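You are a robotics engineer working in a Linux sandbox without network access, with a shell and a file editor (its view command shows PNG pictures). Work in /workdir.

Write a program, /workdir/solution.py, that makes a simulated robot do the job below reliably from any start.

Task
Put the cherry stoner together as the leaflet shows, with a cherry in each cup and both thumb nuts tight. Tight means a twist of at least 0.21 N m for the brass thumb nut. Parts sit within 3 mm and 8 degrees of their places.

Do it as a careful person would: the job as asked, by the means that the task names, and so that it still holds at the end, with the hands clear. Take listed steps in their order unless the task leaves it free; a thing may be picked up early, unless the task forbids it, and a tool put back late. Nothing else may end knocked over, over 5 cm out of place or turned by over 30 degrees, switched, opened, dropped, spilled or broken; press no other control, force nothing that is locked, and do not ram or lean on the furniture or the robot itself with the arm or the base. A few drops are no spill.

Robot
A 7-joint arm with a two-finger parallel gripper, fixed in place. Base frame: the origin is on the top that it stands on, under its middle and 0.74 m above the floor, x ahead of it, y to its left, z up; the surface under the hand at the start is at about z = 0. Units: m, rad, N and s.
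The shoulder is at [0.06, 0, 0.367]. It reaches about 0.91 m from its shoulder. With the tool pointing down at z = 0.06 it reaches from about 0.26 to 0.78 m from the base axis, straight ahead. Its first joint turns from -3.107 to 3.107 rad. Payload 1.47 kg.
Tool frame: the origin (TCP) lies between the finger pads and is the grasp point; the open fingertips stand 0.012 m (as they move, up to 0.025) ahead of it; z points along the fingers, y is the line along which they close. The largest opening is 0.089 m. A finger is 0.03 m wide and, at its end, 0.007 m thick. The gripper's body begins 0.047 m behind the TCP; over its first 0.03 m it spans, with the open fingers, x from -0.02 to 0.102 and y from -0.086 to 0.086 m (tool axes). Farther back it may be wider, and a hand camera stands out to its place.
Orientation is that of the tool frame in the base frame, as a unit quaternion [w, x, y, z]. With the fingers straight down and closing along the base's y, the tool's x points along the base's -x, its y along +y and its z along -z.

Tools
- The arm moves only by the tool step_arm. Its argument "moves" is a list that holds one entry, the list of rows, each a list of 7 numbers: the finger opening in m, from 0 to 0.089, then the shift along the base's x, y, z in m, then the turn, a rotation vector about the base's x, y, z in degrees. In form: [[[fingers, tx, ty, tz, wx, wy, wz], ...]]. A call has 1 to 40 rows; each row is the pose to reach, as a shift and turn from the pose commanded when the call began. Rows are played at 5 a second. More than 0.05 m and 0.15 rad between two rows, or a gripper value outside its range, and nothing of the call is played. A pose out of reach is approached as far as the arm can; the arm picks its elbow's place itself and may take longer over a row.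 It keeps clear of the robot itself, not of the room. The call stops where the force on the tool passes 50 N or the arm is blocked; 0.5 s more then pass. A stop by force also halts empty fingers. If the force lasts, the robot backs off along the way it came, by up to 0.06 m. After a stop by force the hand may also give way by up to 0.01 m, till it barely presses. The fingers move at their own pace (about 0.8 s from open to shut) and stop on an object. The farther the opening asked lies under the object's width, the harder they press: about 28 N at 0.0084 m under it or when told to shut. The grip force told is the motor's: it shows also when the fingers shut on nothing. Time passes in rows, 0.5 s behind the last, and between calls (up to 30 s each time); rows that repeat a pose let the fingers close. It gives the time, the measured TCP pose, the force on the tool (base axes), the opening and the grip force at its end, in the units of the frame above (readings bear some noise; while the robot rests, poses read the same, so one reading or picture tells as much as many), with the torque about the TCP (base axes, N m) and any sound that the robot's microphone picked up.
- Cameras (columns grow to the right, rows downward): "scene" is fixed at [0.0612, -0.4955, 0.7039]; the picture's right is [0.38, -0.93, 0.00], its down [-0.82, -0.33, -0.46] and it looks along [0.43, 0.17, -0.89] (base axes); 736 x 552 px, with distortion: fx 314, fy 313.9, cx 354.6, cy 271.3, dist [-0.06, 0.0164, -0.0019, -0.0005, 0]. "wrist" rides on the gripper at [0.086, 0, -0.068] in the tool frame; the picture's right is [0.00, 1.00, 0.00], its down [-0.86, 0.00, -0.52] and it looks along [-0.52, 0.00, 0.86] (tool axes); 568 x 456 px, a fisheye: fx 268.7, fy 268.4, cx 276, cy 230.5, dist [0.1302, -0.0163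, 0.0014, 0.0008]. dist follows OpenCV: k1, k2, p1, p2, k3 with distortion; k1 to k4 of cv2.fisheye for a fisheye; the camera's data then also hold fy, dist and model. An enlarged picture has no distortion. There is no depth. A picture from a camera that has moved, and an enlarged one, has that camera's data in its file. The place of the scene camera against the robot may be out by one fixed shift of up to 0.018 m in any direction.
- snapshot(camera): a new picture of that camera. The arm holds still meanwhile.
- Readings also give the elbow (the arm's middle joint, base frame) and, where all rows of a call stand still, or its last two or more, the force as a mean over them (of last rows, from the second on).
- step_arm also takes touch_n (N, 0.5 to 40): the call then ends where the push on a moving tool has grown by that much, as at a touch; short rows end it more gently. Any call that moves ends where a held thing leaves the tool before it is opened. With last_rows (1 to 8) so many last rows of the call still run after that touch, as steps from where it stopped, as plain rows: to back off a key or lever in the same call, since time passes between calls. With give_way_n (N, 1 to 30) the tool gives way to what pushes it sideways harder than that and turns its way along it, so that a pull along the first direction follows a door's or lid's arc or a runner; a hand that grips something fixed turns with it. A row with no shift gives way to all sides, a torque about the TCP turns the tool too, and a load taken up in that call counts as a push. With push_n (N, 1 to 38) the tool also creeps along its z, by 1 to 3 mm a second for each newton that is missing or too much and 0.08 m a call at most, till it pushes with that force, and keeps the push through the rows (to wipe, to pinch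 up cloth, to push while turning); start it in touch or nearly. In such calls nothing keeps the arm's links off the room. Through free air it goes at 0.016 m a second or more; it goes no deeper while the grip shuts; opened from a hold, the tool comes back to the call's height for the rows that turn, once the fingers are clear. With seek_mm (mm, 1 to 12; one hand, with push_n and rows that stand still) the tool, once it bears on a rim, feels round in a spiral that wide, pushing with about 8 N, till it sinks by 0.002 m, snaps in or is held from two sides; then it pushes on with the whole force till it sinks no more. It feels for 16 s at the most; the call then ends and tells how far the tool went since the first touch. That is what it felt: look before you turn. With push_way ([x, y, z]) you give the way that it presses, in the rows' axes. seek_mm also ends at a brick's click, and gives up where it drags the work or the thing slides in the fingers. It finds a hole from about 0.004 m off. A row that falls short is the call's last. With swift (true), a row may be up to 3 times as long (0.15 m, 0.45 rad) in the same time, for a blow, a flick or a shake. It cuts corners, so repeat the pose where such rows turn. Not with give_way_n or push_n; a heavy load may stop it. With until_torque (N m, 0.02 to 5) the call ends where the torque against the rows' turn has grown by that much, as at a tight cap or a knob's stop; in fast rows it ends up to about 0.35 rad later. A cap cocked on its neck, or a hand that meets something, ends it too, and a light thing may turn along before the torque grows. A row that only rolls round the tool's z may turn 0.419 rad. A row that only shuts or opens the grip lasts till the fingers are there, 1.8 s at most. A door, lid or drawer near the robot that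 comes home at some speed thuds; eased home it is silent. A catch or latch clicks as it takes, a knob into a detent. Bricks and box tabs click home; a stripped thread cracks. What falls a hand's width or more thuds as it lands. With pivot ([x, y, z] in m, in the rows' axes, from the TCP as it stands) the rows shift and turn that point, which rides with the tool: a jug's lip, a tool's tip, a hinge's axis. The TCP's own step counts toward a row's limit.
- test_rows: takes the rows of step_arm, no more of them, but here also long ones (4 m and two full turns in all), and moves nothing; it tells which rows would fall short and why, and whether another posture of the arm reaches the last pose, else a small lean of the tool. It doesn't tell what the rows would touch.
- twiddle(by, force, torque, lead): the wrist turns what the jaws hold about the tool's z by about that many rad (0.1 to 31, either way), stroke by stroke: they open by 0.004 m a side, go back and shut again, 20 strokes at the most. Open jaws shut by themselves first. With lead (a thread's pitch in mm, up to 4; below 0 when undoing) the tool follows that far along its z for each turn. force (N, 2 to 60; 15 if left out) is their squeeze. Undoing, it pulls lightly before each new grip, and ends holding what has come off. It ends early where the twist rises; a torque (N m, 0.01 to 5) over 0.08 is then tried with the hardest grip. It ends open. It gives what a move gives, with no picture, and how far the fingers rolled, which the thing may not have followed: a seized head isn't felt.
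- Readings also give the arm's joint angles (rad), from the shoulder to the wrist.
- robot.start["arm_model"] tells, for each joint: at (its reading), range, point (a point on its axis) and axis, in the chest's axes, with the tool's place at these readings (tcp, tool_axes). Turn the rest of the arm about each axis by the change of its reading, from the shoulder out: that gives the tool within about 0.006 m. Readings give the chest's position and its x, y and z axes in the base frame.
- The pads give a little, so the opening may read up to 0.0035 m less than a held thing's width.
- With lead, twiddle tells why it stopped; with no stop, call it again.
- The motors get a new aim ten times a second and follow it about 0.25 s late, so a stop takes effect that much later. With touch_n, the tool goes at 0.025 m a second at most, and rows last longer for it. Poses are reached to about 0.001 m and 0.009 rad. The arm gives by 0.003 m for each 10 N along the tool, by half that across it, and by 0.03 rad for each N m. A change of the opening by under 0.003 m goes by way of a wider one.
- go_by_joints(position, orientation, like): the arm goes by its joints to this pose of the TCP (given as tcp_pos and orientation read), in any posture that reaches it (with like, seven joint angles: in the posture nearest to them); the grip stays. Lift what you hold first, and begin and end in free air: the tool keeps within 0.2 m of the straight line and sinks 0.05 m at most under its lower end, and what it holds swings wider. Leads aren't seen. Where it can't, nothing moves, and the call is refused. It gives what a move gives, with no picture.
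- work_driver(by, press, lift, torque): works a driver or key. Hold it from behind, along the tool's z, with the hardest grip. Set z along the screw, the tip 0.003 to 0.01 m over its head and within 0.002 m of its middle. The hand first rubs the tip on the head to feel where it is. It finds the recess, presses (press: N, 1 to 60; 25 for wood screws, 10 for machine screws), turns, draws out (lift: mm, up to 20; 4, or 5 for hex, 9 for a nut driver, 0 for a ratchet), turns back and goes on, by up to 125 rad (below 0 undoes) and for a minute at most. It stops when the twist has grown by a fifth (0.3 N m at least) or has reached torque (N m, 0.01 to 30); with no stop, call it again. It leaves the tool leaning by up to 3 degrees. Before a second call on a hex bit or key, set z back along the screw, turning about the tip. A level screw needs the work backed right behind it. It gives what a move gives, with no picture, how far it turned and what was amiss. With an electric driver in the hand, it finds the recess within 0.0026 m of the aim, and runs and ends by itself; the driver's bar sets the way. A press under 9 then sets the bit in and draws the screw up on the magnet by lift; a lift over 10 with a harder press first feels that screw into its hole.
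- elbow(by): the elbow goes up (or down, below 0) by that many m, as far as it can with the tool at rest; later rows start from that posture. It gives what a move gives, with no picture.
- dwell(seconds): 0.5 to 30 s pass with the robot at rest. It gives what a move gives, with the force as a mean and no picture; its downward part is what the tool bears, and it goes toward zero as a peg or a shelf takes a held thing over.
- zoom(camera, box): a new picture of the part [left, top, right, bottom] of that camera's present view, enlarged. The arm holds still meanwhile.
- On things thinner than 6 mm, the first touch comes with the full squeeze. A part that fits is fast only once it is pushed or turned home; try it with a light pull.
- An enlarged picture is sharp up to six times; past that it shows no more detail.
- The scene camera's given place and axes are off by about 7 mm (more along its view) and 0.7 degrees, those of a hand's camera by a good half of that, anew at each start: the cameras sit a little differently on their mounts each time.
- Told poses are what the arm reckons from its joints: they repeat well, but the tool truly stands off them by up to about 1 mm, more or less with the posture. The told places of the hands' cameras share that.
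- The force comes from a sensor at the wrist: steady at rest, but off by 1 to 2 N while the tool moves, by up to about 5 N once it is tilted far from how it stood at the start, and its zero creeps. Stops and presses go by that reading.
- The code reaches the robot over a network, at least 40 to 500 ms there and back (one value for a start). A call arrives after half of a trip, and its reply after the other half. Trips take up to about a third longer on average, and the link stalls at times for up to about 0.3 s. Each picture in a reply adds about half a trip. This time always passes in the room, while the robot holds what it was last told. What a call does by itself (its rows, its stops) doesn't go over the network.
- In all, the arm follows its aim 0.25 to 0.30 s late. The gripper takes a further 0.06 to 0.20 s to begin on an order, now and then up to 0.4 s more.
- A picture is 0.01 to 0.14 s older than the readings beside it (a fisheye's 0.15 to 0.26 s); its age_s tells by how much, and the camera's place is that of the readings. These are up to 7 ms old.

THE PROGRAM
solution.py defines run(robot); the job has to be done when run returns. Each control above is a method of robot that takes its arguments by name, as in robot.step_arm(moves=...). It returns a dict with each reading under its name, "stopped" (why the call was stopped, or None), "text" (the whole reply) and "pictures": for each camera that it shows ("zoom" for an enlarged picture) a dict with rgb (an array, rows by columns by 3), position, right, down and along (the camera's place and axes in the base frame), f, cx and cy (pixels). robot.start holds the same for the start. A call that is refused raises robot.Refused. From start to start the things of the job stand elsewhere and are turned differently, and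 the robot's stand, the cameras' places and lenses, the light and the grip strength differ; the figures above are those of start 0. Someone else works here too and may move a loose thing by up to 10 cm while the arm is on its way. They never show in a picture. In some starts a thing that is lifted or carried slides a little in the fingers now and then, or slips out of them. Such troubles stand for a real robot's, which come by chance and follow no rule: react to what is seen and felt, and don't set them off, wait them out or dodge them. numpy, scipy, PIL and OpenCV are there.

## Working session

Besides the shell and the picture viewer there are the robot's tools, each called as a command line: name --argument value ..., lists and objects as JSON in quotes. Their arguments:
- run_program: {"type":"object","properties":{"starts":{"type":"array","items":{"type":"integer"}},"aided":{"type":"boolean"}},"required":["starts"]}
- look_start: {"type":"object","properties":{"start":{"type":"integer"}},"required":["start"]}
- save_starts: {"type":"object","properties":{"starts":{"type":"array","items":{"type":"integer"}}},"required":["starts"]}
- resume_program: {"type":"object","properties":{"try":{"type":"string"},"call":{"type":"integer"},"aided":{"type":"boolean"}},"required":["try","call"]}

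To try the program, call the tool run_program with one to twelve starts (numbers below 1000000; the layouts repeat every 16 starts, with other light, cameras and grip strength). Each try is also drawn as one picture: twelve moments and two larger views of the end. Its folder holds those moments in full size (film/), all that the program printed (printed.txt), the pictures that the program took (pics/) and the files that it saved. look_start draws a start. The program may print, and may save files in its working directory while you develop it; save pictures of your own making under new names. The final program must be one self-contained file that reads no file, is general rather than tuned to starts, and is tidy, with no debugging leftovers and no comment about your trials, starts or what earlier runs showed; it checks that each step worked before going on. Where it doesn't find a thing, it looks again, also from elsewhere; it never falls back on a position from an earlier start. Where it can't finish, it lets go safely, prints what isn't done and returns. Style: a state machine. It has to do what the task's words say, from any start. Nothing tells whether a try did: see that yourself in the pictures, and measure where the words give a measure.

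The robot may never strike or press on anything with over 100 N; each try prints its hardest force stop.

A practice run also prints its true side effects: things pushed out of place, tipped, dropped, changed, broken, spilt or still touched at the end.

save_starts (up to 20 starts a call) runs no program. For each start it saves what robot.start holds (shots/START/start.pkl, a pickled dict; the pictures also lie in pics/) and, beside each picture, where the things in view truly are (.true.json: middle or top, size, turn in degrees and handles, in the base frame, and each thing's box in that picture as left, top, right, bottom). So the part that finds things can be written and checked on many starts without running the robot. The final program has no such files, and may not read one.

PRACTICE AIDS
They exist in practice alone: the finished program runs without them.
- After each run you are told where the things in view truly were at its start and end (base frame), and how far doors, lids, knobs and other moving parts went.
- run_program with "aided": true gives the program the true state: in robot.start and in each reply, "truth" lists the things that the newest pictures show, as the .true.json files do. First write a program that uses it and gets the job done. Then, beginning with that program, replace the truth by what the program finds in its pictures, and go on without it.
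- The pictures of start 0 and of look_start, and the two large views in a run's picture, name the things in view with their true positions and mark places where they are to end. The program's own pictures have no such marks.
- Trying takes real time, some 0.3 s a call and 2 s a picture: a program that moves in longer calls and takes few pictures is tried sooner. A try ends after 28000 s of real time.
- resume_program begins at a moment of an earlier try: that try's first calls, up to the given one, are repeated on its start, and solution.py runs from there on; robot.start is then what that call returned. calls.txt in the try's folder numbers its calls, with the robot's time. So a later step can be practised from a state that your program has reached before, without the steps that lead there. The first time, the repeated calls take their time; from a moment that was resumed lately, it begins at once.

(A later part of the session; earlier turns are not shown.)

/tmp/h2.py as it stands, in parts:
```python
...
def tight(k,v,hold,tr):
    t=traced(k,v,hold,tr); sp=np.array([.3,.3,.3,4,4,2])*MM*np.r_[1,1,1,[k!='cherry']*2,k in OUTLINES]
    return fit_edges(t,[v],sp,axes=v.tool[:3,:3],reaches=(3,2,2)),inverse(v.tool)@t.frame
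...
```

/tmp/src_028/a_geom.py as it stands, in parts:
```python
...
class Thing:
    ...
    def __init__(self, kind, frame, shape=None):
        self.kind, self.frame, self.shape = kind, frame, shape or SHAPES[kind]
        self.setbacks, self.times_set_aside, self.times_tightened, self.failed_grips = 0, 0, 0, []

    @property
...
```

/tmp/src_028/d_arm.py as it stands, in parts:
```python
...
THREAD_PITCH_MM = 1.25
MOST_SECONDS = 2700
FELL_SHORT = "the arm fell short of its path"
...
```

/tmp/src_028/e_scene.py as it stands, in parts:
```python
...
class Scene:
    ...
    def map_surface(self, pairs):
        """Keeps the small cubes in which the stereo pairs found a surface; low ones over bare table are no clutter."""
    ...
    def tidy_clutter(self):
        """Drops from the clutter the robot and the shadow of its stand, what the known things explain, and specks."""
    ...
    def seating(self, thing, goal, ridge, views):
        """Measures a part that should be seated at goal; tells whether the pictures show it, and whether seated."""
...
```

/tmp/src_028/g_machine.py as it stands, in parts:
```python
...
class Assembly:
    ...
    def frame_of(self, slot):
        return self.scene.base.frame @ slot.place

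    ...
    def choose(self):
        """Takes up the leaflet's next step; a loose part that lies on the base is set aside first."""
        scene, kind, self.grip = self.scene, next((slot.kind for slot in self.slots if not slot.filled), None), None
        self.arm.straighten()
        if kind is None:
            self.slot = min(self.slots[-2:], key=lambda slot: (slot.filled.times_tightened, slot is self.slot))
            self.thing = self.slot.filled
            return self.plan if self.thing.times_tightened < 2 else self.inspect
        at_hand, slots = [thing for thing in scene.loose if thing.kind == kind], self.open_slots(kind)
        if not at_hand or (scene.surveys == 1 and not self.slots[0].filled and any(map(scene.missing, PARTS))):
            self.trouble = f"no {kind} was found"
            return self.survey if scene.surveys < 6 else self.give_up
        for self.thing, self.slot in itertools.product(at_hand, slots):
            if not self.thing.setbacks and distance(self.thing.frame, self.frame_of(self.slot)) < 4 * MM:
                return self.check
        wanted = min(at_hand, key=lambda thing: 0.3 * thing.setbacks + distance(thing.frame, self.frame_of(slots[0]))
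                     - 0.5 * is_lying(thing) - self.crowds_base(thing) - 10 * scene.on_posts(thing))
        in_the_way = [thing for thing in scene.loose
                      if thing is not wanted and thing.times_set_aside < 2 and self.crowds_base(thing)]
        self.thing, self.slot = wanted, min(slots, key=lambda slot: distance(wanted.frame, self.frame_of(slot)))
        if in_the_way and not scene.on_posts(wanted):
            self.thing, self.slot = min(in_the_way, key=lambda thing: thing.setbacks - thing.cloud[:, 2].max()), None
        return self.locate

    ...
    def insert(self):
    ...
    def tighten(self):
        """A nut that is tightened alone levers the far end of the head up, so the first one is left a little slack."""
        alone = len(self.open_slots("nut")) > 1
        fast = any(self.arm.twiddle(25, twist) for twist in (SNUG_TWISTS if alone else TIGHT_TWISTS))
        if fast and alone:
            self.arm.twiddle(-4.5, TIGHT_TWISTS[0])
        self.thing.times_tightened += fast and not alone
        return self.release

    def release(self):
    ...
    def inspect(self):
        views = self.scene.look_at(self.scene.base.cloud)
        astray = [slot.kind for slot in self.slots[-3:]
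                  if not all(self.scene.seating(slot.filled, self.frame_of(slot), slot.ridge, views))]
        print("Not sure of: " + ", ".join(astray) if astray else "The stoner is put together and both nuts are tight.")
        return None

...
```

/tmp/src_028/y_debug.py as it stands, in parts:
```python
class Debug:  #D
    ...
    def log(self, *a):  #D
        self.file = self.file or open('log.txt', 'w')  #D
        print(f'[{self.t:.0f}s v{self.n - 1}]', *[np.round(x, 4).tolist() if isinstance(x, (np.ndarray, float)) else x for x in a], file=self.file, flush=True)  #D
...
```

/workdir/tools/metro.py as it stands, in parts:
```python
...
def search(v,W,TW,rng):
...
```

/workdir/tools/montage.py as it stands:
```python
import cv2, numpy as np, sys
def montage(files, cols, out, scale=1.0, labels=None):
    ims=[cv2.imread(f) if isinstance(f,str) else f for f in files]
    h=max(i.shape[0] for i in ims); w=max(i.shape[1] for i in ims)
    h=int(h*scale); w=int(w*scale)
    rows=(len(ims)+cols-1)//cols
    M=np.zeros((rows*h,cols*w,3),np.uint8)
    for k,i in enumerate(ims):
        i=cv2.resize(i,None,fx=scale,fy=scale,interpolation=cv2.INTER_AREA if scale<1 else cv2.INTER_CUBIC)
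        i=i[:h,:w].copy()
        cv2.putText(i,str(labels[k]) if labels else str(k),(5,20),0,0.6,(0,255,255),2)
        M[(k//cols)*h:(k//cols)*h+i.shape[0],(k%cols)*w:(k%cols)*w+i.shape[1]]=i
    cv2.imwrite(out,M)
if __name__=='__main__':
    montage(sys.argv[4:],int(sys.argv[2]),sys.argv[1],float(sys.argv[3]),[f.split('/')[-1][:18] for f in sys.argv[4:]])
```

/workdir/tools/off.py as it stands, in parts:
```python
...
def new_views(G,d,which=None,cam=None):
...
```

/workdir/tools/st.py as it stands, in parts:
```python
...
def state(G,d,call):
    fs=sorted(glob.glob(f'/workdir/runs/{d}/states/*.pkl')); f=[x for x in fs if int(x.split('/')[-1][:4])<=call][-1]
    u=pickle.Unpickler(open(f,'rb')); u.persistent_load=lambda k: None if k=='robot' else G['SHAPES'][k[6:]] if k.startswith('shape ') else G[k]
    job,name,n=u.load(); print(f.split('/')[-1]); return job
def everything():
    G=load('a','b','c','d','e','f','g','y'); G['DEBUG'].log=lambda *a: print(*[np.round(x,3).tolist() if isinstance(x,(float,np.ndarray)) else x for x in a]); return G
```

```bash
cd /workdir && tools/lg.sh 028_start122 "nut|twiddle|seek|lowered" 190 | tail -90; grep -n -i "nut" src/a_geom.py src/c_find.py src/f_plan.py
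```

```text
[1339s v163] > locate nut True call 859
[1344s v165] fit nut [0.88] [0.348,0.027,0.007] 
[1344s v165] > plan nut True call 865
[1344s v165] > reach nut True call 866
[1358s v167] > grasp nut True call 876
[1361s v168] > lift nut True call 879
[1364s v168] > carry nut True call 881
[1367s v168] SETBACK carry nut a move was stopped: the held thing left the tool
[1367s v168] > recover nut True call 883
[1385s v172] cand nut 0.975 0.687 [0.440,0.036,0.007] 0.0 True
[1385s v172] found nut [0.440,0.036,0.007] 
[1385s v172] > choose nut True call 897
[1388s v172] > locate nut True call 898
[1394s v174] fit nut [0.63] [0.44,0.037,0.007] 
[1394s v174] > plan nut True call 904
[1394s v174] > reach nut True call 905
[1405s v176] SETBACK reach nut the nut does not lie as it did [0.441,0.036,0.027] 
[1405s v176] > recover nut True call 913
[1411s v176] > choose nut True call 915
[1411s v176] > locate nut True call 915
[1418s v178] fit nut [0.02] [0.442,0.036,0.007] 
[1418s v178] SETBACK locate nut the nut is not where it was seen [0.404,-0.067,0.256] 
[1418s v178] > recover nut True call 921
[1432s v182] cand nut 0.960 0.762 [0.404,-0.007,0.007] 0.0 True
[1432s v182] found nut [0.404,-0.007,0.007] 
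[1432s v182] > choose nut True call 934
[1432s v182] > locate nut True call 934
[1440s v184] fit nut [0.61] [0.404,-0.008,0.007] 
[1440s v184] > plan nut True call 940
[1440s v184] > reach nut True call 941
[1454s v186] > grasp nut True call 952
[1457s v187] > lift nut True call 955
[1460s v187] > carry nut True call 957
[1472s v188] > carry nut True call 968
[1476s v189] > insert nut True call 974
[1480s v189] lowered [0.066,0.024,6.058] [-0.3,-0.7,0.5] [0.07,-0.09,-0.04] TOUCH3
[1484s v189] seek [2.677,-0.368,-8.448] it sank and bears again,or is held from two sides
[1484s v189] lowered [2.677,-0.368,-8.448] [-1.0,-0.6,1.6] [0.05,-0.07,-0.05] it sank and bears again,or is held from t 29.3
[1484s v189] > tighten nut True call 978
[1547s v189] twiddle 25 0.29 19.024 0.159
[1576s v189] twiddle 25 0.29 3.142 grip shut on nothing 0.163
[1638s v189] twiddle 25 0.29 18.85 0.165
[1707s v189] twiddle 25 0.29 15.708 0.165
[1772s v189] twiddle 25 0.25 12.566 0.164
[1835s v189] twiddle 25 0.23 15.708 0.166
[1835s v189] > release nut True call 984
[1839s v189] > check nut True call 986
[1840s v189] SETBACK check nut a move was stopped: the arm fell short of its path [0.577,-0.154,0.219] 
[1840s v189] > recover nut True call 987
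[1848s v189] > choose nut True call 990
[1848s v189] > locate nut True call 990
[1854s v191] fit nut [0.61] [0.578,-0.174,0.134] 
[1854s v191] > plan nut True call 996
[1854s v191] > reach nut True call 997
[1872s v193] > grasp nut True call 1011
[1874s v193] > tighten nut True call 1012
[1939s v193] twiddle 25 0.29 19.024 0.156
[2001s v193] twiddle 25 0.29 15.708 0.157
[2064s v193] twiddle 25 0.29 15.708 0.158
[2126s v193] twiddle 25 0.29 15.708 0.158
[2188s v193] twiddle 25 0.25 15.708 0.159
[2239s v193] twiddle 25 0.23 9.425 grip shut on nothing 0.163
[2239s v193] > release nut True call 1018
[2242s v193] > check nut True call 1020
[2248s v195] sits nut True 0.642 [0.197,1.117,-0.0] 0.0 
[2248s v195] > choose nut True call 1026
[2248s v195] > plan nut True call 1026
[2248s v195] > reach nut True call 1027
[2266s v197] > grasp nut True call 1041
[2268s v197] > tighten nut True call 1042
[2294s v197] twiddle 25 0.29 5.166 the torque asked for 0.153
[2294s v197] > release nut True call 1043
[2298s v197] > check nut True call 1045
[2306s v199] sits nut True 0.869 [-0.113,-0.463,0.0] 0.0 
[2306s v199] > choose nut True call 1051
[2306s v199] > plan nut True call 1051
[2306s v199] > reach nut True call 1052
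[2324s v201] > grasp nut True call 1066
[2325s v201] > tighten nut True call 1067
[2388s v201] twiddle 25 0.29 19.024 0.155
[2449s v201] twiddle 25 0.29 15.708 0.156
[2510s v201] twiddle 25 0.29 15.708 0.157
[2570s v201] twiddle 25 0.29 15.708 0.159
[2631s v201] twiddle 25 0.25 15.708 0.160
[2692s v201] twiddle 25 0.23 15.708 0.162
[2692s v201] > release nut True call 1073
[2695s v201] > check nut True call 1075
[2697s v201] SETBACK check nut a move was stopped: the arm fell short of its path [0.563,-0.191,0.215] 
[2697s v201] > recover nut True call 1076
[2705s v201] > give_up nut True call 1078
src/a_geom.py:258:def nut_shape():
src/a_geom.py:278:    "nut": nut_shape(), "spring": spring_shape(), "cherry": Shape().ball(11.4),
src/c_find.py:158:    elif kind == "nut":
src/f_plan.py:7:           "nut": (37, 30, 18, 37), "spring": (23, 15, 9, 22), "cherry": (31, 22, 19.8, 30)}
src/f_plan.py:10:SQUARE_GRIP = ("nut", "tub", "guard")
src/f_plan.py:47:        z, sinks = {"spring": (15, (11,)), "nut": (2.5, (7.5, 4.5)), "cherry": (0, (7, 4.5))}[thing.kind]
src/f_plan.py:68:    return [(frame, frame @ back) for frame in frames if (frame @ back)[2, 2] < (-0.3 if kind == "nut" else -0.6)]
```

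```bash
cd /workdir && cat src/c_find.py; cat tools/st.py; sed -n 1,75p src/b_view.py; free -m; cat /sys/fs/cgroup/memory.max /sys/fs/cgroup/memory.events 2>/dev/null; nproc
```

```text
# ---------------------------------------------------------------- finding things

COIL_PITCH = 4.2 * MM


def ramp(values, low, high):
    return np.float32(np.clip((values - low) / (high - low), 0, 1))


# how red, brass-coloured, pale, cool and bright a colour is, from its logarithms less those of the table's colour
TINTS = {"red": lambda r, g, b: ramp(r - g, 0.3, 0.6) * ramp(g - b, 0.6, 0.3),
         "brass": lambda r, g, b: ramp(g - b, 0.25, 1.25) * ramp(r - g, 0.6, 0.4) * ramp((r + g + b) / 3, -1.9, -1.3),
         "pale": lambda r, g, b: ramp(b - r + (r + g + b) / 15, -0.15, 0.85),
         "cool": lambda r, g, b: ramp(b - r, -0.1, 0.4),
         "bright": lambda r, g, b: b}


def tinted(view, tint):
    return TINTS[tint](*(plane - np.float32(table) for plane, table in zip(cv2.split(view.image), view.camera.table_colour)))


class Chart:
    """A level, square grid round a point, on which the pictures are laid at a chosen height over that point."""

    def __init__(self, views, middle, half, cell=2 * MM):
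        self.views, self.cell, self.count = views, cell, int(2 * half / cell)
        self.middle, self.half, self.corner = middle, half, np.array(middle[:2]) - half

    def laid(self, view, tint, z):
        """One picture's tint at height z, and its weight."""
        z += self.middle[2]
        grid = np.array([[self.cell, 0, self.corner[0]], [0, self.cell, self.corner[1]], [0, 0, z]])
        values = cv2.blur(tinted(view, tint), (view.span(self.cell, z),) * 2)
        return cv2.split(cv2.warpPerspective(np.dstack([values, view.weight]), view.homography(grid), (self.count,) * 2,
                                             flags=cv2.INTER_LINEAR | cv2.WARP_INVERSE_MAP))

    def layer(self, tint, z):
        """The tint's mean over the pictures at height z, steep views counting most; NaN where none shows it."""
        total = weights = np.float32(0)
        for values, weight in (self.laid(view, tint, z) for view in self.views):
            total, weights = total + values * weight, weights + weight
        return total / np.where(weights > 0.01, weights, np.nan)

    def peaks(self, merit, z, yaws=None, most=30):
        """The highest peaks of a map of merits, as (merit, pose)."""
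        merit, found = np.nan_to_num(merit), []
        while len(found) < most and merit.max() > 0.2:
            row, column = map(int, np.unravel_index(merit.argmax(), merit.shape))
            x, y = self.corner + np.array([column, row]) * self.cell
            yaw = 0 if yaws is None else yaws[row, column]
            found.append((float(merit[row, column]), flat(x, y, z + self.middle[2], yaw)))
            cv2.circle(merit, (column, row), int(0.02 / self.cell), 0, -1)
        return found


def oblongs(chart, tint, z, length, width, on, off, full, hollow=False):
    """Oblongs (half sizes in mm) whose strip at offset on outdoes the one at offset off in tint on all four sides."""
    layer, size, cells = chart.layer(tint, z * MM), (chart.count, chart.count), MM / chart.cell
    layer = np.dstack([np.nan_to_num(layer), np.float32(np.isfinite(layer))])
    best, best_yaw = np.zeros(size, np.float32), np.zeros(size)
    for degrees in range(0, 180, 5):
        spin = cv2.getRotationMatrix2D((chart.count / 2, chart.count / 2), degrees, 1)
        turned, sides = cv2.warpAffine(layer, spin, size), []
        for axis, half, run in ((0, width, length), (1, length, width)):
            strip = cv2.blur(turned, (int(1.7 * run * cells) | 1, 3)[::1 - 2 * axis])
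            strip = strip[..., 0] / np.where(strip[..., 1] > 0.3, strip[..., 1], np.nan)
            for side in SIDES:
                near, far, within = (np.roll(strip, side * round((half + k) * cells), axis) for k in (on, off, -off))
                contrast = np.nan_to_num(near - (np.maximum(far, within) if hollow else far)) / full
                sides.append(0.9 * np.clip(contrast, -1, 1) + 0.1 * contrast)
        merit = cv2.warpAffine(0.7 * np.mean(sides, 0) + 0.3 * np.min(sides, 0), spin, size,
                               flags=cv2.INTER_LINEAR | cv2.WARP_INVERSE_MAP)
        best_yaw[merit > best] = np.radians(degrees)
        best = np.maximum(best, merit)
    return chart.peaks(cv2.GaussianBlur(best, (0, 0), 1), 0, best_yaw)


def rounds(chart, tint, z, on, offs, full):
    """A map of how far a ring of radius on (mm) outdoes the rings of radii offs in tint, all the way round."""
    layer, mean, least = cv2.GaussianBlur(chart.layer(tint, z * MM), (3, 3), 0.6), 0, 1
    for angle in np.arange(12) * np.pi / 6:
        way = np.array([np.cos(angle), np.sin(angle)]) * MM / chart.cell
        near, *far = (cv2.warpAffine(layer, np.c_[np.eye(2), radius * way], layer.shape) for radius in (on, *offs))
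        side = np.nan_to_num(np.clip((near - sum(far) / len(far)) / full, -1, 1))
        mean, least = mean + side / 12, np.minimum(least, side)
    return cv2.GaussianBlur(0.7 * mean + 0.3 * least, (3, 3), 0.7)


def ribs(chart):
    """Bars as long as a spring that are striped across like its coils."""
    yaws, cells = np.arange(12) * np.pi / 12, MM / chart.cell
    x, y = np.meshgrid(*[np.arange(-8, 9) * chart.cell] * 2)
    window = np.exp(-(x * x + y * y) / (2 * (3.2 * MM) ** 2))
    waves = [window / window.sum() * np.exp(2j * np.pi * (x * np.cos(yaw) + y * np.sin(yaw)) / COIL_PITCH)
             for yaw in yaws]
    size = (chart.count // 2,) * 2
    total, weights = np.zeros((len(yaws), *size), np.float32), 0.01
    for values, weight in (chart.laid(view, "bright", 0.012) for view in chart.views):
        weight = cv2.resize(weight, size)
        left, top, width, height = cv2.boundingRect(np.uint8(weight > 0.05))
        if min(width, height) > 8:
            values = values[2 * top:2 * (top + height), 2 * left:2 * (left + width)]
            part = np.s_[top:top + height, left:left + width]
            power = np.array([cv2.magnitude(*(cv2.filter2D(values, -1, k) for k in (wave.real, wave.imag)))[::2, ::2]
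                              for wave in waves])
            total[:, part[0], part[1]] += weight[part] * ramp(power - np.roll(power, 6, 0), 0, 0.02)
            weights = weights + weight
    merits = []
    for yaw, layer in zip(yaws, total / weights):
        way = np.array([np.cos(yaw), np.sin(yaw)]) * cells / 2
        along, beside = ([cv2.warpAffine(layer, np.c_[np.eye(2), k * way + j * way[::-1] * (-1, 1)], size)
                          for k in (-20, -10, 0, 10, 20) for j in offs] for offs in ((0,), (-17, 17)))
        beyond = sum(cv2.warpAffine(layer, np.c_[np.eye(2), k * way], size) for k in (-34, 34))
        merits.append(0.7 * np.mean(along, 0) + 0.3 * np.min(along, 0) - np.mean(beside, 0) - 0.25 * beyond)
    return Chart([], chart.middle, chart.half, 2 * chart.cell).peaks(np.max(merits, 0), 0, yaws[np.argmax(merits, 0)])


def redness(centre, views):
    """How red the pictures are within a cherry's outline round centre."""
    return np.mean([sample(tinted(view, "red"), view.project(centre + 0.7 * SHAPES["cherry"].cloud)) for view in views])


def on_coils(frame, views, others):
    """A spring's frame moved along its axis to where the stripes of its coils are, and the share that is striped."""
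    along, shifts = np.arange(-150, 151) * COIL_PITCH / 12, np.arange(-16, 17) * MM
    merit, seen, axis = 0, 1, frame[:3, 2]
    for view in views:
        ray = unit(view.eye - frame[:3, 3])
        points = frame[:3, 3] + along[:, None, None] * axis + np.array([[-4], [0], [4]]) * MM * unit(np.cross(axis, ray))
        light = sample(view.image, view.project(points)).mean(2)
        ripple = np.abs(light - ndimage.uniform_filter1d(light, 12, 0)).mean(1)
        half = 24.5 * MM + 6 * MM * abs(axis @ ray) / np.linalg.norm(np.cross(axis, ray))
        inside = (np.abs(along - shifts[:, None]) < half) * view.shows(points[:, 1] + 9 * MM * ray, others)
        full = min(0.13, 0.012 * COIL_PITCH * view.f / np.linalg.norm(view.eye - frame[:3, 3]))
        striped = ramp(ndimage.uniform_filter1d(ripple, 6), full / 4, full) * view.shows(points[:, 1], others)
        merit = merit + inside @ (striped - 0.5)
        seen = seen + inside.sum(1)
    best = np.argmax(merit - 20 * np.abs(shifts))
    return frame @ pose((0, 0, shifts[best])), 0.5 + merit[best] / seen[best]


# tint, height, half length and width, offsets of the strips on and off the thing (mm), full contrast, hollow
OUTLINES = {"base": ("red", 10, 104, 57, -6, 8, 0.8), "head": ("red", 42, 100, 29, -6, 8, 0.8),
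            "plate": ("pale", 6, 100, 49, -6, 8, 0.2), "tub": ("pale", 20, 64, 44, -4, 16, 0.18),
            "dish": ("pale", 9, 82, 57, -7, 8, 0.25), "guard": ("cool", 14, 63, 43, 0, 14, 0.25, True),
            "board": ("brass", 12, 50, 50, -6, 8, 0.2)}
LYING = pose((0, 0, 7.5 * MM), (0, np.pi / 2, 0))


def candidates(chart, kind):
    """Rough poses at which a thing of the kind may lie, as (merit, pose), the likeliest first."""
    if kind in OUTLINES:
        return oblongs(chart, *OUTLINES[kind])
    if kind == "cherry":
        found = chart.peaks(rounds(chart, "red", 13, 6, [17], 0.8), 13 * MM)
    elif kind == "nut":
        found = chart.peaks(rounds(chart, "brass", 16, 9.5, [20], 0.6), 8 * MM)
    else:
        fine = Chart(chart.views, chart.middle, chart.half, MM)
        found = [(1.3 * merit, frame @ LYING) for merit, frame in ribs(fine)]
        for z in (25, 36):
            found += fine.peaks(rounds(fine, "bright", z + 24, 6.5, [3, 10], 0.35), z * MM)
    return sorted(found, key=lambda entry: -entry[0])


def stereo_points(left, right):
    """Points in the base frame, from two pictures that were taken side by side."""
    if (right.eye - left.eye) @ left.frame[:3, 0] < 0:
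        left, right = right, left
    across, baseline = unit(right.eye - left.eye), np.linalg.norm(right.eye - left.eye)
    ahead = unit(left.rays(left.size[None] / 2)[0])
    down = unit(np.cross(ahead, across))
    f, width, height, shifts = 0.85 * left.f, 640, 560, 128
    to_ray = np.c_[across, down, np.cross(across, down)] @ np.array([[1, 0, -width / 2], [0, 1, -height / 2], [0, 0, f]]) / f
    images, shown = [], []
    for view in (left, right):
        warp = functools.partial(cv2.warpPerspective, M=view.homography(to_ray + np.outer(view.eye, (0, 0, 1))),
                                 dsize=(width, height), flags=cv2.INTER_LINEAR | cv2.WARP_INVERSE_MAP)
        image = warp(np.uint8(np.clip((view.image - view.camera.table_colour) * 90 + 150, 0, 255)))
        images.append(cv2.copyMakeBorder(image, 0, 0, shifts, 0, cv2.BORDER_CONSTANT))
        shown.append(cv2.erode(warp(np.uint8(view.weight > 0)), np.ones((9, 9))) > 0)
    matcher = cv2.StereoSGBM_create(0, shifts, 5, P1=600, P2=3600, disp12MaxDiff=1, preFilterCap=31, uniquenessRatio=12,
                                    speckleWindowSize=120, speckleRange=1, mode=cv2.STEREO_SGBM_MODE_HH)
    disparity = matcher.compute(*images)[:, shifts:] / 16
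    rows, columns = np.nonzero(shown[0] & (disparity > 4))
    disparity = disparity[rows, columns]
    good = shown[1][rows, np.maximum(columns - disparity.astype(int), 0)]
    return left.eye + (np.c_[columns, rows, np.ones(len(rows))] @ to_ray.T * (f * baseline / disparity)[:, None])[good]
"""state(G,dir,call): loads a saved state offline"""
import sys,glob,pickle; sys.path.insert(0,'/workdir/tools')
from bench import *
def state(G,d,call):
    fs=sorted(glob.glob(f'/workdir/runs/{d}/states/*.pkl')); f=[x for x in fs if int(x.split('/')[-1][:4])<=call][-1]
    u=pickle.Unpickler(open(f,'rb')); u.persistent_load=lambda k: None if k=='robot' else G['SHAPES'][k[6:]] if k.startswith('shape ') else G[k]
    job,name,n=u.load(); print(f.split('/')[-1]); return job
def everything():
    G=load('a','b','c','d','e','f','g','y'); G['DEBUG'].log=lambda *a: print(*[np.round(x,3).tolist() if isinstance(x,(float,np.ndarray)) else x for x in a]); return G


# ---------------------------------------------------------------- pictures and edge fitting

def picture_axes(picture):
    return np.transpose([picture["right"], picture["down"], picture["along"]])


def sample(image, pixels):
    """The image's values at an array of (column, row) pairs; zero outside."""
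    spots = np.asarray(pixels, np.float32).reshape(-1, 2)
    grid = np.concatenate([spots, np.zeros((-len(spots) % 1024, 2), np.float32)]).reshape(-1, 1024, 2)
    values = cv2.remap(image, grid, None, cv2.INTER_LINEAR).reshape(-1, *image.shape[2:])
    return values[:len(spots)].reshape(np.shape(pixels)[:-1] + image.shape[2:])


class Camera:
    """The hand camera on the arm, with the errors that calibration finds: six of its mount and one of each joint."""

    PLACE = (0.086, 0.0, -0.068)
    ERROR_SPREAD = np.array([4, 4, 5, 8, 8, 8, 0, 2, 2, 2, 2, 2, 0]) * MM

    def __init__(self, start):
        self.lens, self.model, self.chest = start["pictures"]["wrist"], start["arm_model"], pose(start["chest position"])
        self.mount = pose(self.PLACE, np.array(self.model["tool_axes"]) @ picture_axes(self.lens))
        self.error = np.zeros(13)
        self.table_colour = np.zeros(3)

    def joint_axes(self, joints):
        """Each joint's direction and a point on its axis, at these readings."""
        frame, axes, points = self.chest, np.array(self.model["axis"]), np.array(self.model["point"])
        for k, turn in enumerate(np.subtract(joints, self.model["at"])):
            frame = frame @ pose(points[k], turn * axes[k]) @ pose(-points[k])
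            axes[k], points[k] = frame[:3, :3] @ axes[k], apply(frame, points[k])
        return axes, points

    def true_tool(self, told, joints):
        axes, points = self.joint_axes(joints)
        return nudged(told, self.error[6:] @ np.c_[np.cross(axes, told[:3, 3] - points), axes])

    def frame(self, tool):
        return tool @ self.mount @ pose(self.error[:3], self.error[3:6])

    def fisheye(self, points):
        """Pixels in the full picture of points in the camera's frame."""
        radius = np.hypot(points[:, 0], points[:, 1]) + 1e-12
        angle = np.arctan2(radius, points[:, 2])
        bent = angle * (1 + sum(k * angle ** (2 * i + 2) for i, k in enumerate(self.lens["dist"])))
        return (bent / radius)[:, None] * points[:, :2] * self.lens["f"] + (self.lens["cx"], self.lens["cy"])


class View:
    """One enlarged picture of the hand camera."""

    def __init__(self, picture, camera, tcp, joints, opening):
        self.camera, self.joints, self.hand = camera, joints, hand_shape(opening, camera=False)
        self.told = pose(tcp, picture_axes(picture) @ camera.mount[:3, :3].T)
        self.f, self.middle = picture["f"], np.array([picture["cx"], picture["cy"]])
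        self.rgb = picture["rgb"]  #D
        self.image = np.log(cv2.GaussianBlur(np.float32(picture["rgb"]), (0, 0), 0.9) + 8)
        self.size = np.array(self.image.shape[1::-1])
        self._fields = {}
        self.refresh()

    def refresh(self):
        """Takes over the camera's newest calibration."""
        self.tool = self.camera.true_tool(self.told, self.joints)
        self.frame = self.camera.frame(self.tool)
        self.eye = self.frame[:3, 3]

    def project(self, points):
        local = (points - self.eye) @ self.frame[:3, :3]
        return local[..., :2] / np.maximum(local[..., 2:], 1e-4) * self.f + self.middle

    def rays(self, pixels):
               total        used        free      shared  buff/cache   available
Mem:            3984         391        3464          13         379        3593
Swap:              0           0           0
2
```

```bash
cd /workdir && python - <<'E'
import re
p='src/c_find.py'; s=open(p).read()
old="""    disparity = matcher.compute(*images)[:, shifts:] / 16
"""
new="""    bands = [(top, min(top, 40)) for top in range(0, height, 140)]
    disparity = np.vstack([matcher.compute(*(image[top - over:top + 180] for image in images))[over:over + 140, shifts:]
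                           for top, over in bands]) / 16
"""
assert old in s; s=s.replace(old,new)
s=s.replace('''"""Points in the base frame, from two pictures that were taken side by side."""''','''"""Points in the base frame, from two pictures taken side by side; they are matched in bands to spare memory."""''')
open(p,'w').write(s)

p='src/a_geom.py'; s=open(p).read()
old="        self.setbacks, self.times_set_aside, self.times_tightened, self.failed_grips = 0, 0, 0, []\n"
new="        self.setbacks = self.times_set_aside = self.times_tightened = self.times_spun = 0\n        self.failed_grips = []\n"
assert old in s; open(p,'w').write(s.replace(old,new))

p='src/g_machine.py'; s=open(p).read()
old="""            self.slot = min(self.slots[-2:], key=lambda slot: (slot.filled.times_tightened, slot is self.slot))
            self.thing = self.slot.filled
            return self.plan if self.thing.times_tightened < 2 else self.inspect
"""
new="""            slack = [slot for slot in self.slots[-2:] if slot.filled.times_tightened < 2 and slot.filled.times_spun < 2]
            if not slack:
                return self.inspect
            self.slot = min(slack, key=lambda slot: (slot.filled.times_tightened, slot is self.slot))
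            self.thing = self.slot.filled
            return self.plan
"""
assert old in s; s=s.replace(old,new)
old="""        self.thing.times_tightened += fast and not alone
"""
new="""        self.thing.times_tightened += fast and not alone
        self.thing.times_spun += not fast and not alone
"""
assert old in s; s=s.replace(old,new)
old="""        astray = [slot.kind for slot in self.slots[-3:]
                  if not all(self.scene.seating(slot.filled, self.frame_of(slot), slot.ridge, views))]
        print("Not sure of: " + ", ".join(astray) if astray else "The stoner is put together and both nuts are tight.")
"""
new="""        faults = [f"the {slot.kind} may not sit right" for slot in self.slots[-3:]
                  if not all(self.scene.seating(slot.filled, self.frame_of(slot), slot.ridge, views))]
        faults += ["a nut turns without getting tight" for slot in self.slots[-2:] if not slot.filled.times_tightened]
        print("Not done: " + ", ".join(faults) if faults else "The stoner is put together and both nuts are tight.")
"""
assert old in s; s=s.replace(old,new)
open(p,'w').write(s)
E
cat tools/bench.py | head -50; ls runs/028_start112 runs/028_start112/states | head -20; cat src/y_debug.py | head -50
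```

```text
"""helpers: true frames for logged views"""
import sys,re; sys.path.insert(0,'/workdir/tools')
from off import *
from scipy.spatial.transform import Rotation
np.set_printoptions(precision=2,suppress=True,linewidth=170)
BASES={}
def metas(d): return [pickle.load(open(f,'rb')) for f in sorted(glob.glob(d+'/views/*.pkl'))]
def true_frame(G,t):
    k=NAMES[t['name']]; c=np.array(t['centre']); h={'tub':.018,'guard':.014,'plate':.012,'head':.0375,'dish':.006,'board':.013}.get(k,0)
    return G['flat'](*(c-(0,0,h)),np.radians(t['yaw']))
def events(d,pat):
    for l in open(d+'/log.txt'):
        m=re.match(r'\[(\d+)s v(-?\d+)\]\s+(.*)',l)
        if m and re.search(pat,m.group(3)): yield int(m.group(2)),m.group(3)
def nearest(T,kind,p):
    T=[t for t in T if NAMES.get(t['name'])==kind]
    return min(T,key=lambda t:np.linalg.norm(np.array(t['centre'])-p)) if T else None
def vec(s): return np.array(eval(re.search(r'\[[-\d., e]+\]',s).group(0)))
runs/028_start112:
calls.txt
film
film.png
log.txt
pics
printed.txt
solution.py
start.pkl
states
trace.txt
views

runs/028_start112/states:
0000_find_base.pkl
0007_calibrate.pkl
0028_survey.pkl
0082_choose.pkl
0083_locate.pkl
0090_reach.pkl
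class Debug:  #D
    def __init__(self): self.n, self.truth, self.t, self.file = 0, {}, 0, None  #D
    def picture(self, view, reply, arm):  #D
        view.n = self.n; self.n += 1; self.t = arm.reply['t']  #D
        os.makedirs('views', exist_ok=True)  #D
        p = {k: v for k, v in reply['pictures']['zoom'].items() if k != 'rgb'}  #D
        pickle.dump(dict(p=p, tcp=view.told[:3, 3], gap=arm.gap, truth=reply.get('truth'), t=self.t, error=arm.camera.error, colour=arm.camera.table_colour, joints=arm.joints), open(f'views/{view.n:03d}.pkl', 'wb'))  #D
        self.last_truth = reply.get('truth') or []  #D
    def log(self, *a):  #D
        self.file = self.file or open('log.txt', 'w')  #D
        print(f'[{self.t:.0f}s v{self.n - 1}]', *[np.round(x, 4).tolist() if isinstance(x, (np.ndarray, float)) else x for x in a], file=self.file, flush=True)  #D
    def begin(self, robot):  #D
        self.robot = robot = Traced(robot)  #D
        if 'arm_model' in robot.start: pickle.dump(dict(robot.start), open('start.pkl', 'wb')); return robot  #D
        import base64, io, zlib  #D
        u = pickle.Unpickler(io.BytesIO(zlib.decompress(base64.b64decode(RESUME))))  #D
        u.persistent_load = lambda k: robot if k == 'robot' else SHAPES[k[6:]] if k.startswith('shape ') else globals()[k]  #D
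        job, name, robot.n = u.load()  #D
        job.find_base = getattr(job, name); job.run()  #D
    def state(self, job, state):  #D
        self.log('>', state.__name__, job.thing and job.thing.kind, job.slot is not None, 'call', self.robot.n)  #D
        os.makedirs('states', exist_ok=True); job.__dict__.pop('find_base', None)  #D
        job.arm.camera.lens = {k: v for k, v in job.arm.camera.lens.items() if k != 'rgb'}  #D
        job.arm.reply = {k: v for k, v in job.arm.reply.items() if k not in ('pictures', 'truth')}  #D
        if state.__name__ in ('plan', 'grasp', 'release', 'lift'): return  #D
        ids = {id(self.robot): 'robot', **{id(v): 'shape ' + k for k, v in SHAPES.items()}, **{id(v): k for k, v in globals().items() if isinstance(v, type) and v.__module__ == __name__}}  #D
        with open(f'states/{self.robot.n:04d}_{state.__name__}.pkl', 'wb') as f:  #D
            p = pickle.Pickler(f); p.persistent_id = lambda o: ids.get(id(o)); p.dump((job, state.__name__, self.robot.n))  #D
class Traced:  #D
    def __init__(self, robot): self.r, self.n, self.f, self.start, self.Refused = robot, 0, open('trace.txt', 'w'), robot.start, robot.Refused  #D
    def __getattr__(self, name):  #D
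        def call(**k):  #D
            self.n += 1; m = k.get('moves', [[]])[0]  #D
            head = f"{self.n} {name} {len(m) or ''} {np.round(np.array(m[-1]) * ([1e3] * 4 + [1] * 3), 1).tolist() if m else ''} { {a: b for a, b in k.items() if a != 'moves'} or ''}"  #D
            try: r = getattr(self.r, name)(**k)  #D
            except self.Refused as e: print(head, 'REFUSED', e, file=self.f, flush=True); raise  #D
            if 'tcp_pos' in r: DEBUG.t = r['t']; head += f" -> {r['t']:.0f}s {np.round(np.array(r['tcp_pos']) * 1e3, 1).tolist()} F{r['force']} T{r['torque']} gap {r['finger_gap'] * 1e3:.1f} {r['gripper_force']}N {r.get('stopped') or ''} {r.get('sound') or r.get('sounds') or ''}"  #D
            extra = [l for l in r.get('text', '').splitlines() if any(w in l for w in ('sound', 'heard', 'fall short', 'fell short'))]  #D
            print(head.replace(', ', ','), *extra[:2], file=self.f, flush=True); return r  #D
        return call  #D
DEBUG = Debug()  #D
NAMES = {'white stone tub': 'tub', 'white cup plate': 'plate', 'ripe cherry': 'cherry', 'clear splash guard': 'guard', 'red punch head': 'head', 'coil spring': 'spring', 'brass thumb nut': 'nut', 'shallow cherry dish': 'dish', 'peg board': 'board'}  #D
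def _error(thing):  #D
    c = apply(thing.frame, thing.shape.bounds.mean(0) * (0, 0, 1)) + (thing.kind == 'head') * thing.frame[:3, 2] * 0.001  #D
    T = [t for t in getattr(DEBUG, 'last_truth', []) if NAMES.get(t['name']) == thing.kind]  #D
    if not T: return ''  #D
    t = min(T, key=lambda t: np.linalg.norm(t['centre'] - c))  #D
    return f"ERR{np.round((c - t['centre']) * 1e3, 1).tolist()} lean {np.degrees(lean_of(thing.frame)):.1f}/{t.get('tilt')}" + (f" yaw {(np.degrees(yaw_of(thing.frame)) - t['yaw'] + 90) % 180 - 90:.1f}" if thing.kind in OUTLINES else '')  #D
DEBUG.error = _error  #D
```

```bash
cd /workdir && cat tools/off.py; grep -n "found\|> survey\|camera" runs/028_start112/log.txt | head -20 | cut -c1-140
```

```text
import sys,glob,json,pickle,cv2,numpy as np
sys.path.insert(0,'/workdir/tools')
from montage import montage
def load(*parts):
    g={}
    exec(compile(''.join(open(f).read() for p in parts for f in sorted(glob.glob(f'/workdir/src/{p}*.py'))),'sol','exec'),g); return g
def pic(f):
    j=json.load(open(f.replace('.png','.json'))); j['rgb']=cv2.imread(f)[...,::-1].copy(); return j
SURV=sorted(glob.glob('/workdir/runs/00[78]_start*'))
def truth(d):
    T=pickle.load(open(d+'/truth.pkl','rb')); return T
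def start_of(n): return pickle.load(open(f'/workdir/shots/{n%16}/start.pkl','rb'))
def overlay(view,things,others=(),sc=1):
    im=cv2.resize(view.rgb[...,::-1],None,fx=sc,fy=sc,interpolation=cv2.INTER_CUBIC).copy()
    for t in things:
        p,n=view.outline(t,others)
        for u in view.project(p@t.frame[:3,:3].T+t.frame[:3,3]): cv2.circle(im,tuple(np.round(((u+0.5)*sc-0.5)*4).astype(int)),4,(0,255,0),-1,shift=2)
    return im
def old_views(g,d,cam,opening=0.089):
    """Views of a run that logged no TCP: the shift is taken from the start picture."""
    w=json.load(open(d+'/pics/000_wrist.json')); ax=g['picture_axes']
    n=int(d.split('start')[-1]); s=start_of(n); R=lambda p: ax(p)@cam.mount[:3,:3].T
    shift=np.array(s['pictures']['wrist']['position'])-s['tcp_pos']-R(s['pictures']['wrist'])@cam.PLACE if n<16 else 0
    P=[pic(f) for f in sorted(glob.glob(d+'/pics/*zoom.png'))]
    return [g['View'](p,cam,np.array(p['position'])-shift-R(p)@cam.PLACE,opening) for p in P]
NAMES={'white stone tub':'tub','white cup plate':'plate','ripe cherry':'cherry','clear splash guard':'guard','red punch head':'head','coil spring':'spring','brass thumb nut':'nut','shallow cherry dish':'dish','peg board':'board','stoner leaflet':'leaflet'}
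def survey(G,d):
    cam=G['Camera'](start_of(int(d[-2:]))); V=old_views(G,d,cam)
    cam.table_colour=np.median(np.concatenate([v.image[::4,::4].reshape(-1,3) for v in V]),0)
    ch=G['Chart'](V,(0.4,0,0),0.75); b=G['Thing']('base',G['candidates'](ch,'base')[0][1])
    G['search_edges'](b,V,[.004,.004,0,0,0,.04]); s=G['fit_edges'](b,V,[.01,.01,.0005,0,0,.05],reaches=(8,6,4,3,2,2,1.5),calibrate=True)
    return cam,V,b,s,ch
import os
def new_views(G,d,which=None,cam=None):
    cam=cam or G['Camera'](pickle.load(open(d+'/start.pkl','rb')) if os.path.exists(d+'/start.pkl') else start_of(int(d.split('start')[-1])))
    F=sorted(glob.glob(d+'/pics/*zoom.png'),key=lambda f:int(f.split('/')[-1].split('_')[0])); M=sorted(glob.glob(d+'/views/*.pkl')); F=F[len(F)-len(M):] if len(F)>len(M) else F
    V=[];T={}
    for i in (range(len(M)) if which is None else which):
        m=pickle.load(open(M[i],'rb')); p=pic(F[i]); assert abs(p['f']-m['p']['f'])<.2 and abs(p['cx']-m['p']['cx'])<.2
        if which is not None: cam.error,cam.table_colour=np.r_[m['error'],np.zeros(13-len(m['error']))],m['colour']
        v=G['View'](p,cam,m['tcp'],m['joints'],m['gap']); v.n=i; v.meta=m; V.append(v)
        for t in m['truth'] or []: T[t['name'],tuple(t['centre'])]=t
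    return cam,V,list(T.values())
def survey2(G,d):
    cam,V,T=new_views(G,d)
    cam.table_colour=np.median(np.concatenate([v.image[::4,::4].reshape(-1,3) for v in V]),0)
    ch=G['Chart'](V,(0.4,0,0),0.75); b=G['Thing']('base',G['candidates'](ch,'base')[0][1])
    G['search_edges'](b,V,[.004,.004,0,0,0,.04]); s=G['fit_edges'](b,V,[.01,.01,.0005,0,0,.05],reaches=(8,6,4,3,2,2,1.5),calibrate=True)
    return cam,V,T,b,s,ch
4:[42s v8] > survey None False call 28
6:[100s v26] found dish [0.173, -0.221, -0.0] 
11:[100s v26] found board [0.0822, -0.3884, -0.0] 
13:[100s v26] found plate [0.5832, -0.3803, 0.0] 
15:[100s v26] found head [0.3152, -0.3871, -0.0] 
17:[100s v26] found guard [0.7713, -0.4113, -0.0] 
24:[100s v26] found cherry [0.2041, -0.17, 0.014] 
25:[100s v26] found cherry [0.2283, -0.2157, 0.014] 
26:[100s v26] found cherry [0.1441, -0.2684, 0.014] 
27:[100s v26] found cherry [0.1136, -0.223, 0.014] 
28:[100s v26] found cherry [0.1873, -0.2441, 0.014] 
29:[100s v26] found cherry [0.1591, -0.1956, 0.014] 
31:[100s v26] found tub [0.6248, -0.0741, 0.0] 
34:[100s v26] found nut [0.4805, -0.222, 0.0175] 
35:[100s v26] found nut [0.1289, -0.1611, 0.0075] 
38:[100s v26] found spring [0.1044, -0.4614, 0.0075] 
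39:[100s v26] found spring [0.1501, -0.4907, 0.0249] 
40:[100s v26] camera [0.4397, -0.2248, -0.0] 0.0553 [1.2583, -2.4549, 4.6054, 2.4598, 1.7577, -10.6194, -0.0, -0.1552, 0.0586, 0.1599, -0.37
290:[868s v117] found spring [0.5727, -0.1835, 0.0075] 
```

```bash
cd /workdir && cat > tools/bands.py <<'E'
import sys,time,resource; sys.path.insert(0,'/workdir/tools')
from st import *
G=everything(); G['DEBUG'].log=lambda *a:None
old={}
exec(compile(''.join(open(f).read() for p in 'abc' for f in sorted(glob.glob(f'/tmp/src_028/{p}*.py'))),'o','exec'),old)
new=G['stereo_points']
for n in sys.argv[1:]:
    d=f'028_start{n}'
    ref=state(G,d,int([l for l in open(f'runs/{d}/log.txt') if '> choose' in l][0].split()[-1])).scene
    out=[]
    for fn in (new,old['stereo_points']):
        G['stereo_points']=fn
        job=state(G,d,int([l for l in open(f'runs/{d}/log.txt') if '> survey' in l][0].split()[-1])); sc=job.scene
        cam,V,T=new_views(G,f'runs/{d}',range(9,27),job.arm.camera)
        cam.table_colour=np.median([v.image[::4,::4].reshape(-1,3) for v in V],(0,1))
        t=time.time(); sc.map_surface(zip(V[::2],V[1::2])); t=time.time()-t
        sc.fixed,sc.loose=ref.fixed,ref.loose; sc.tidy_clutter()
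        out.append((set(map(tuple,np.round(sc.surface/.008).astype(int))),set(map(tuple,np.round(sc.clutter/.008).astype(int)))))
        print(n,'t %.1f'%t,len(sc.surface),len(sc.clutter),'peak MB',resource.getrusage(0).ru_maxrss//1024)
    print('  surface only new/old',len(out[0][0]-out[1][0]),len(out[1][0]-out[0][0]),'clutter',len(out[0][1]-out[1][1]),len(out[1][1]-out[0][1]))
E
(timeout 100 python tools/bands.py 112 113 114 115 116 > /tmp/b1 2>&1 & timeout 100 python tools/bands.py 118 120 122 124 125 > /tmp/b2 2>&1; wait); grep -v pkl /tmp/b1 /tmp/b2 -h
```

```text
112 t 5.8 27018 3889 peak MB 345
112 t 3.9 27067 3891 peak MB 536
  surface only new/old 319 368 clutter 29 31
113 t 4.2 15537 1126 peak MB 536
113 t 3.5 15544 1132 peak MB 536
  surface only new/old 82 89 clutter 0 6
114 t 5.5 26541 3740 peak MB 536
114 t 3.9 26577 3747 peak MB 537
  surface only new/old 199 235 clutter 19 26
115 t 4.7 25787 4166 peak MB 537
115 t 3.9 25754 4164 peak MB 542
  surface only new/old 233 200 clutter 25 23
116 t 4.0 26315 3767 peak MB 542
116 t 3.2 26306 3771 peak MB 542
  surface only new/old 250 241 clutter 17 21
118 t 6.0 26704 4199 peak MB 345
118 t 4.6 26711 4199 peak MB 536
  surface only new/old 291 298 clutter 17 17
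120 t 4.7 26966 3881 peak MB 536
120 t 4.0 26944 3863 peak MB 536
  surface only new/old 322 300 clutter 26 8
122 t 5.4 25628 3827 peak MB 536
122 t 3.3 25640 3816 peak MB 541
  surface only new/old 235 247 clutter 33 22
124 t 5.3 27144 4149 peak MB 541
124 t 4.3 27180 4153 peak MB 543
  surface only new/old 201 237 clutter 21 25
125 t 3.8 26588 4231 peak MB 543
125 t 2.8 26562 4226 peak MB 547
  surface only new/old 308 282 clutter 27 22
```

```bash
cd /workdir && sed -i 's/^MOST_SECONDS = 2700/MOST_SECONDS = 3300/' src/d_arm.py && python tools/build.py final && python tools/names.py; python -c "import ast;ast.parse(open('solution.py').read())" && grep -n "DEBUG\|#D\|pickle\|open(" solution.py; awk 'length>125' solution.py | head; head -32 solution.py; wc -l solution.py; cp solution.py /tmp/solution_029.py; cp -r src /tmp/src_029; python - <<'E'
g={}
exec(open('/workdir/solution.py').read(),g)
t=g['Thing']('nut',g['np'].eye(4)); print(t.times_spun,t.failed_grips)
E
```

```text
2011 lines 105098 bytes
undefined []
unused ['lean_of']
unknown attrs []
long lines []
1173:    def is_open(self, thing):
1208:                if views and self.is_open(thing) and all(distance(frame, other.frame) > 0.012 for other in taken):
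"""Assembles the six-cherry stoner as its leaflet shows.

The hand camera finds every part by colour and then by fitting the part's edges. Grips and paths are chosen
with a box model of the hand. A state machine takes the parts through the leaflet's steps and checks each one.
Lengths are in metres unless a name or a table says millimetres; poses are 4 x 4 matrices in the base frame.
"""
import contextlib
import functools
import itertools

import cv2
import numpy as np
from scipy import ndimage
from scipy.spatial import cKDTree
from scipy.spatial.transform import Rotation

MM = 0.001
UP = np.array([0.0, 0.0, 1.0])
SHOULDER = np.array([0.06, 0.0, 0.367])


# ---------------------------------------------------------------- poses

def pose(position=(0, 0, 0), turn=(0, 0, 0)):
    """A pose from a position and a rotation vector or matrix."""
    turn = np.asarray(turn, float)
    out = np.eye(4)
    out[:3, :3] = (Rotation.from_matrix(turn) if turn.ndim == 2 else Rotation.from_rotvec(turn)).as_matrix()
    out[:3, 3] = position
    return out


2011 solution.py
0 []
```

```bash
cd /workdir && grep -n -B2 -A5 "def lean_of" src/a_geom.py && python - <<'E'
import re
s=open('src/a_geom.py').read()
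m=re.search(r'def lean_of\(.*?\n\n\n',s,re.S)
body=m.group(0); print(repr(body))
open('src/a_geom.py','w').write(s.replace(body,''))
open('src/y_debug.py','a').write(''.join(l+'  #D\n' for l in body.strip().splitlines()))
E
python tools/build.py final && python tools/names.py; grep -n "lean_of\|DEBUG\|#D" solution.py; grep -n "^import\|^from" solution.py; tail -22 solution.py; grep -n -i "trial\|start [0-9]\|debug\|earlier run" solution.py | grep -v "trial[s]\?[\[., )]" | head; cp solution.py /tmp/solution_029.py; rm -rf /tmp/src_029; cp -r src /tmp/src_029; python -c "
g={};exec(open('/workdir/solution.py').read(),g);print('ok')"
```

```text
59-
60-
61:def lean_of(frame):
62-    return float(np.arccos(np.clip(frame[2, 2], -1, 1)))
63-
64-
65-def distance(a, b):
66-    return float(np.linalg.norm(a[:3, 3] - b[:3, 3]))
'def lean_of(frame):\n    return float(np.arccos(np.clip(frame[2, 2], -1, 1)))\n\n\n'
2007 lines 105019 bytes
undefined []
unused []
unknown attrs []
long lines []
7:import contextlib
8:import functools
9:import itertools
11:import cv2
12:import numpy as np
13:from scipy import ndimage
14:from scipy.spatial import cKDTree
15:from scipy.spatial.transform import Rotation
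                  if not all(self.scene.seating(slot.filled, self.frame_of(slot), slot.ridge, views))]
        faults += ["a nut turns without getting tight" for slot in self.slots[-2:] if not slot.filled.times_tightened]
        print("Not done: " + ", ".join(faults) if faults else "The stoner is put together and both nuts are tight.")
        return None

    def give_up(self):
        """Puts down what is held, draws the hand back and tells what is left."""
        arm = self.arm
            if self.held:
                arm.feel_to(raised(arm.tool, 0.03 - arm.tool[2, 3]), 3)
            if self.held or arm.holds:
                arm.set_fingers(fingers(self.thing.kind)[3])
            arm.feel_to(raised(arm.tool, max(0.02, 0.25 - arm.tool[2, 3])), 14)
        left = [slot.kind for slot in self.slots
                if not slot.filled or (slot.kind == "nut" and not slot.filled.times_tightened)]
        print(f"Stopped, since {self.trouble}. Not done:", ", ".join(left))
        return None


def run(robot):
    Assembly(robot).run()
ok
grep: Unmatched [, [^, [:, [., or [=
```

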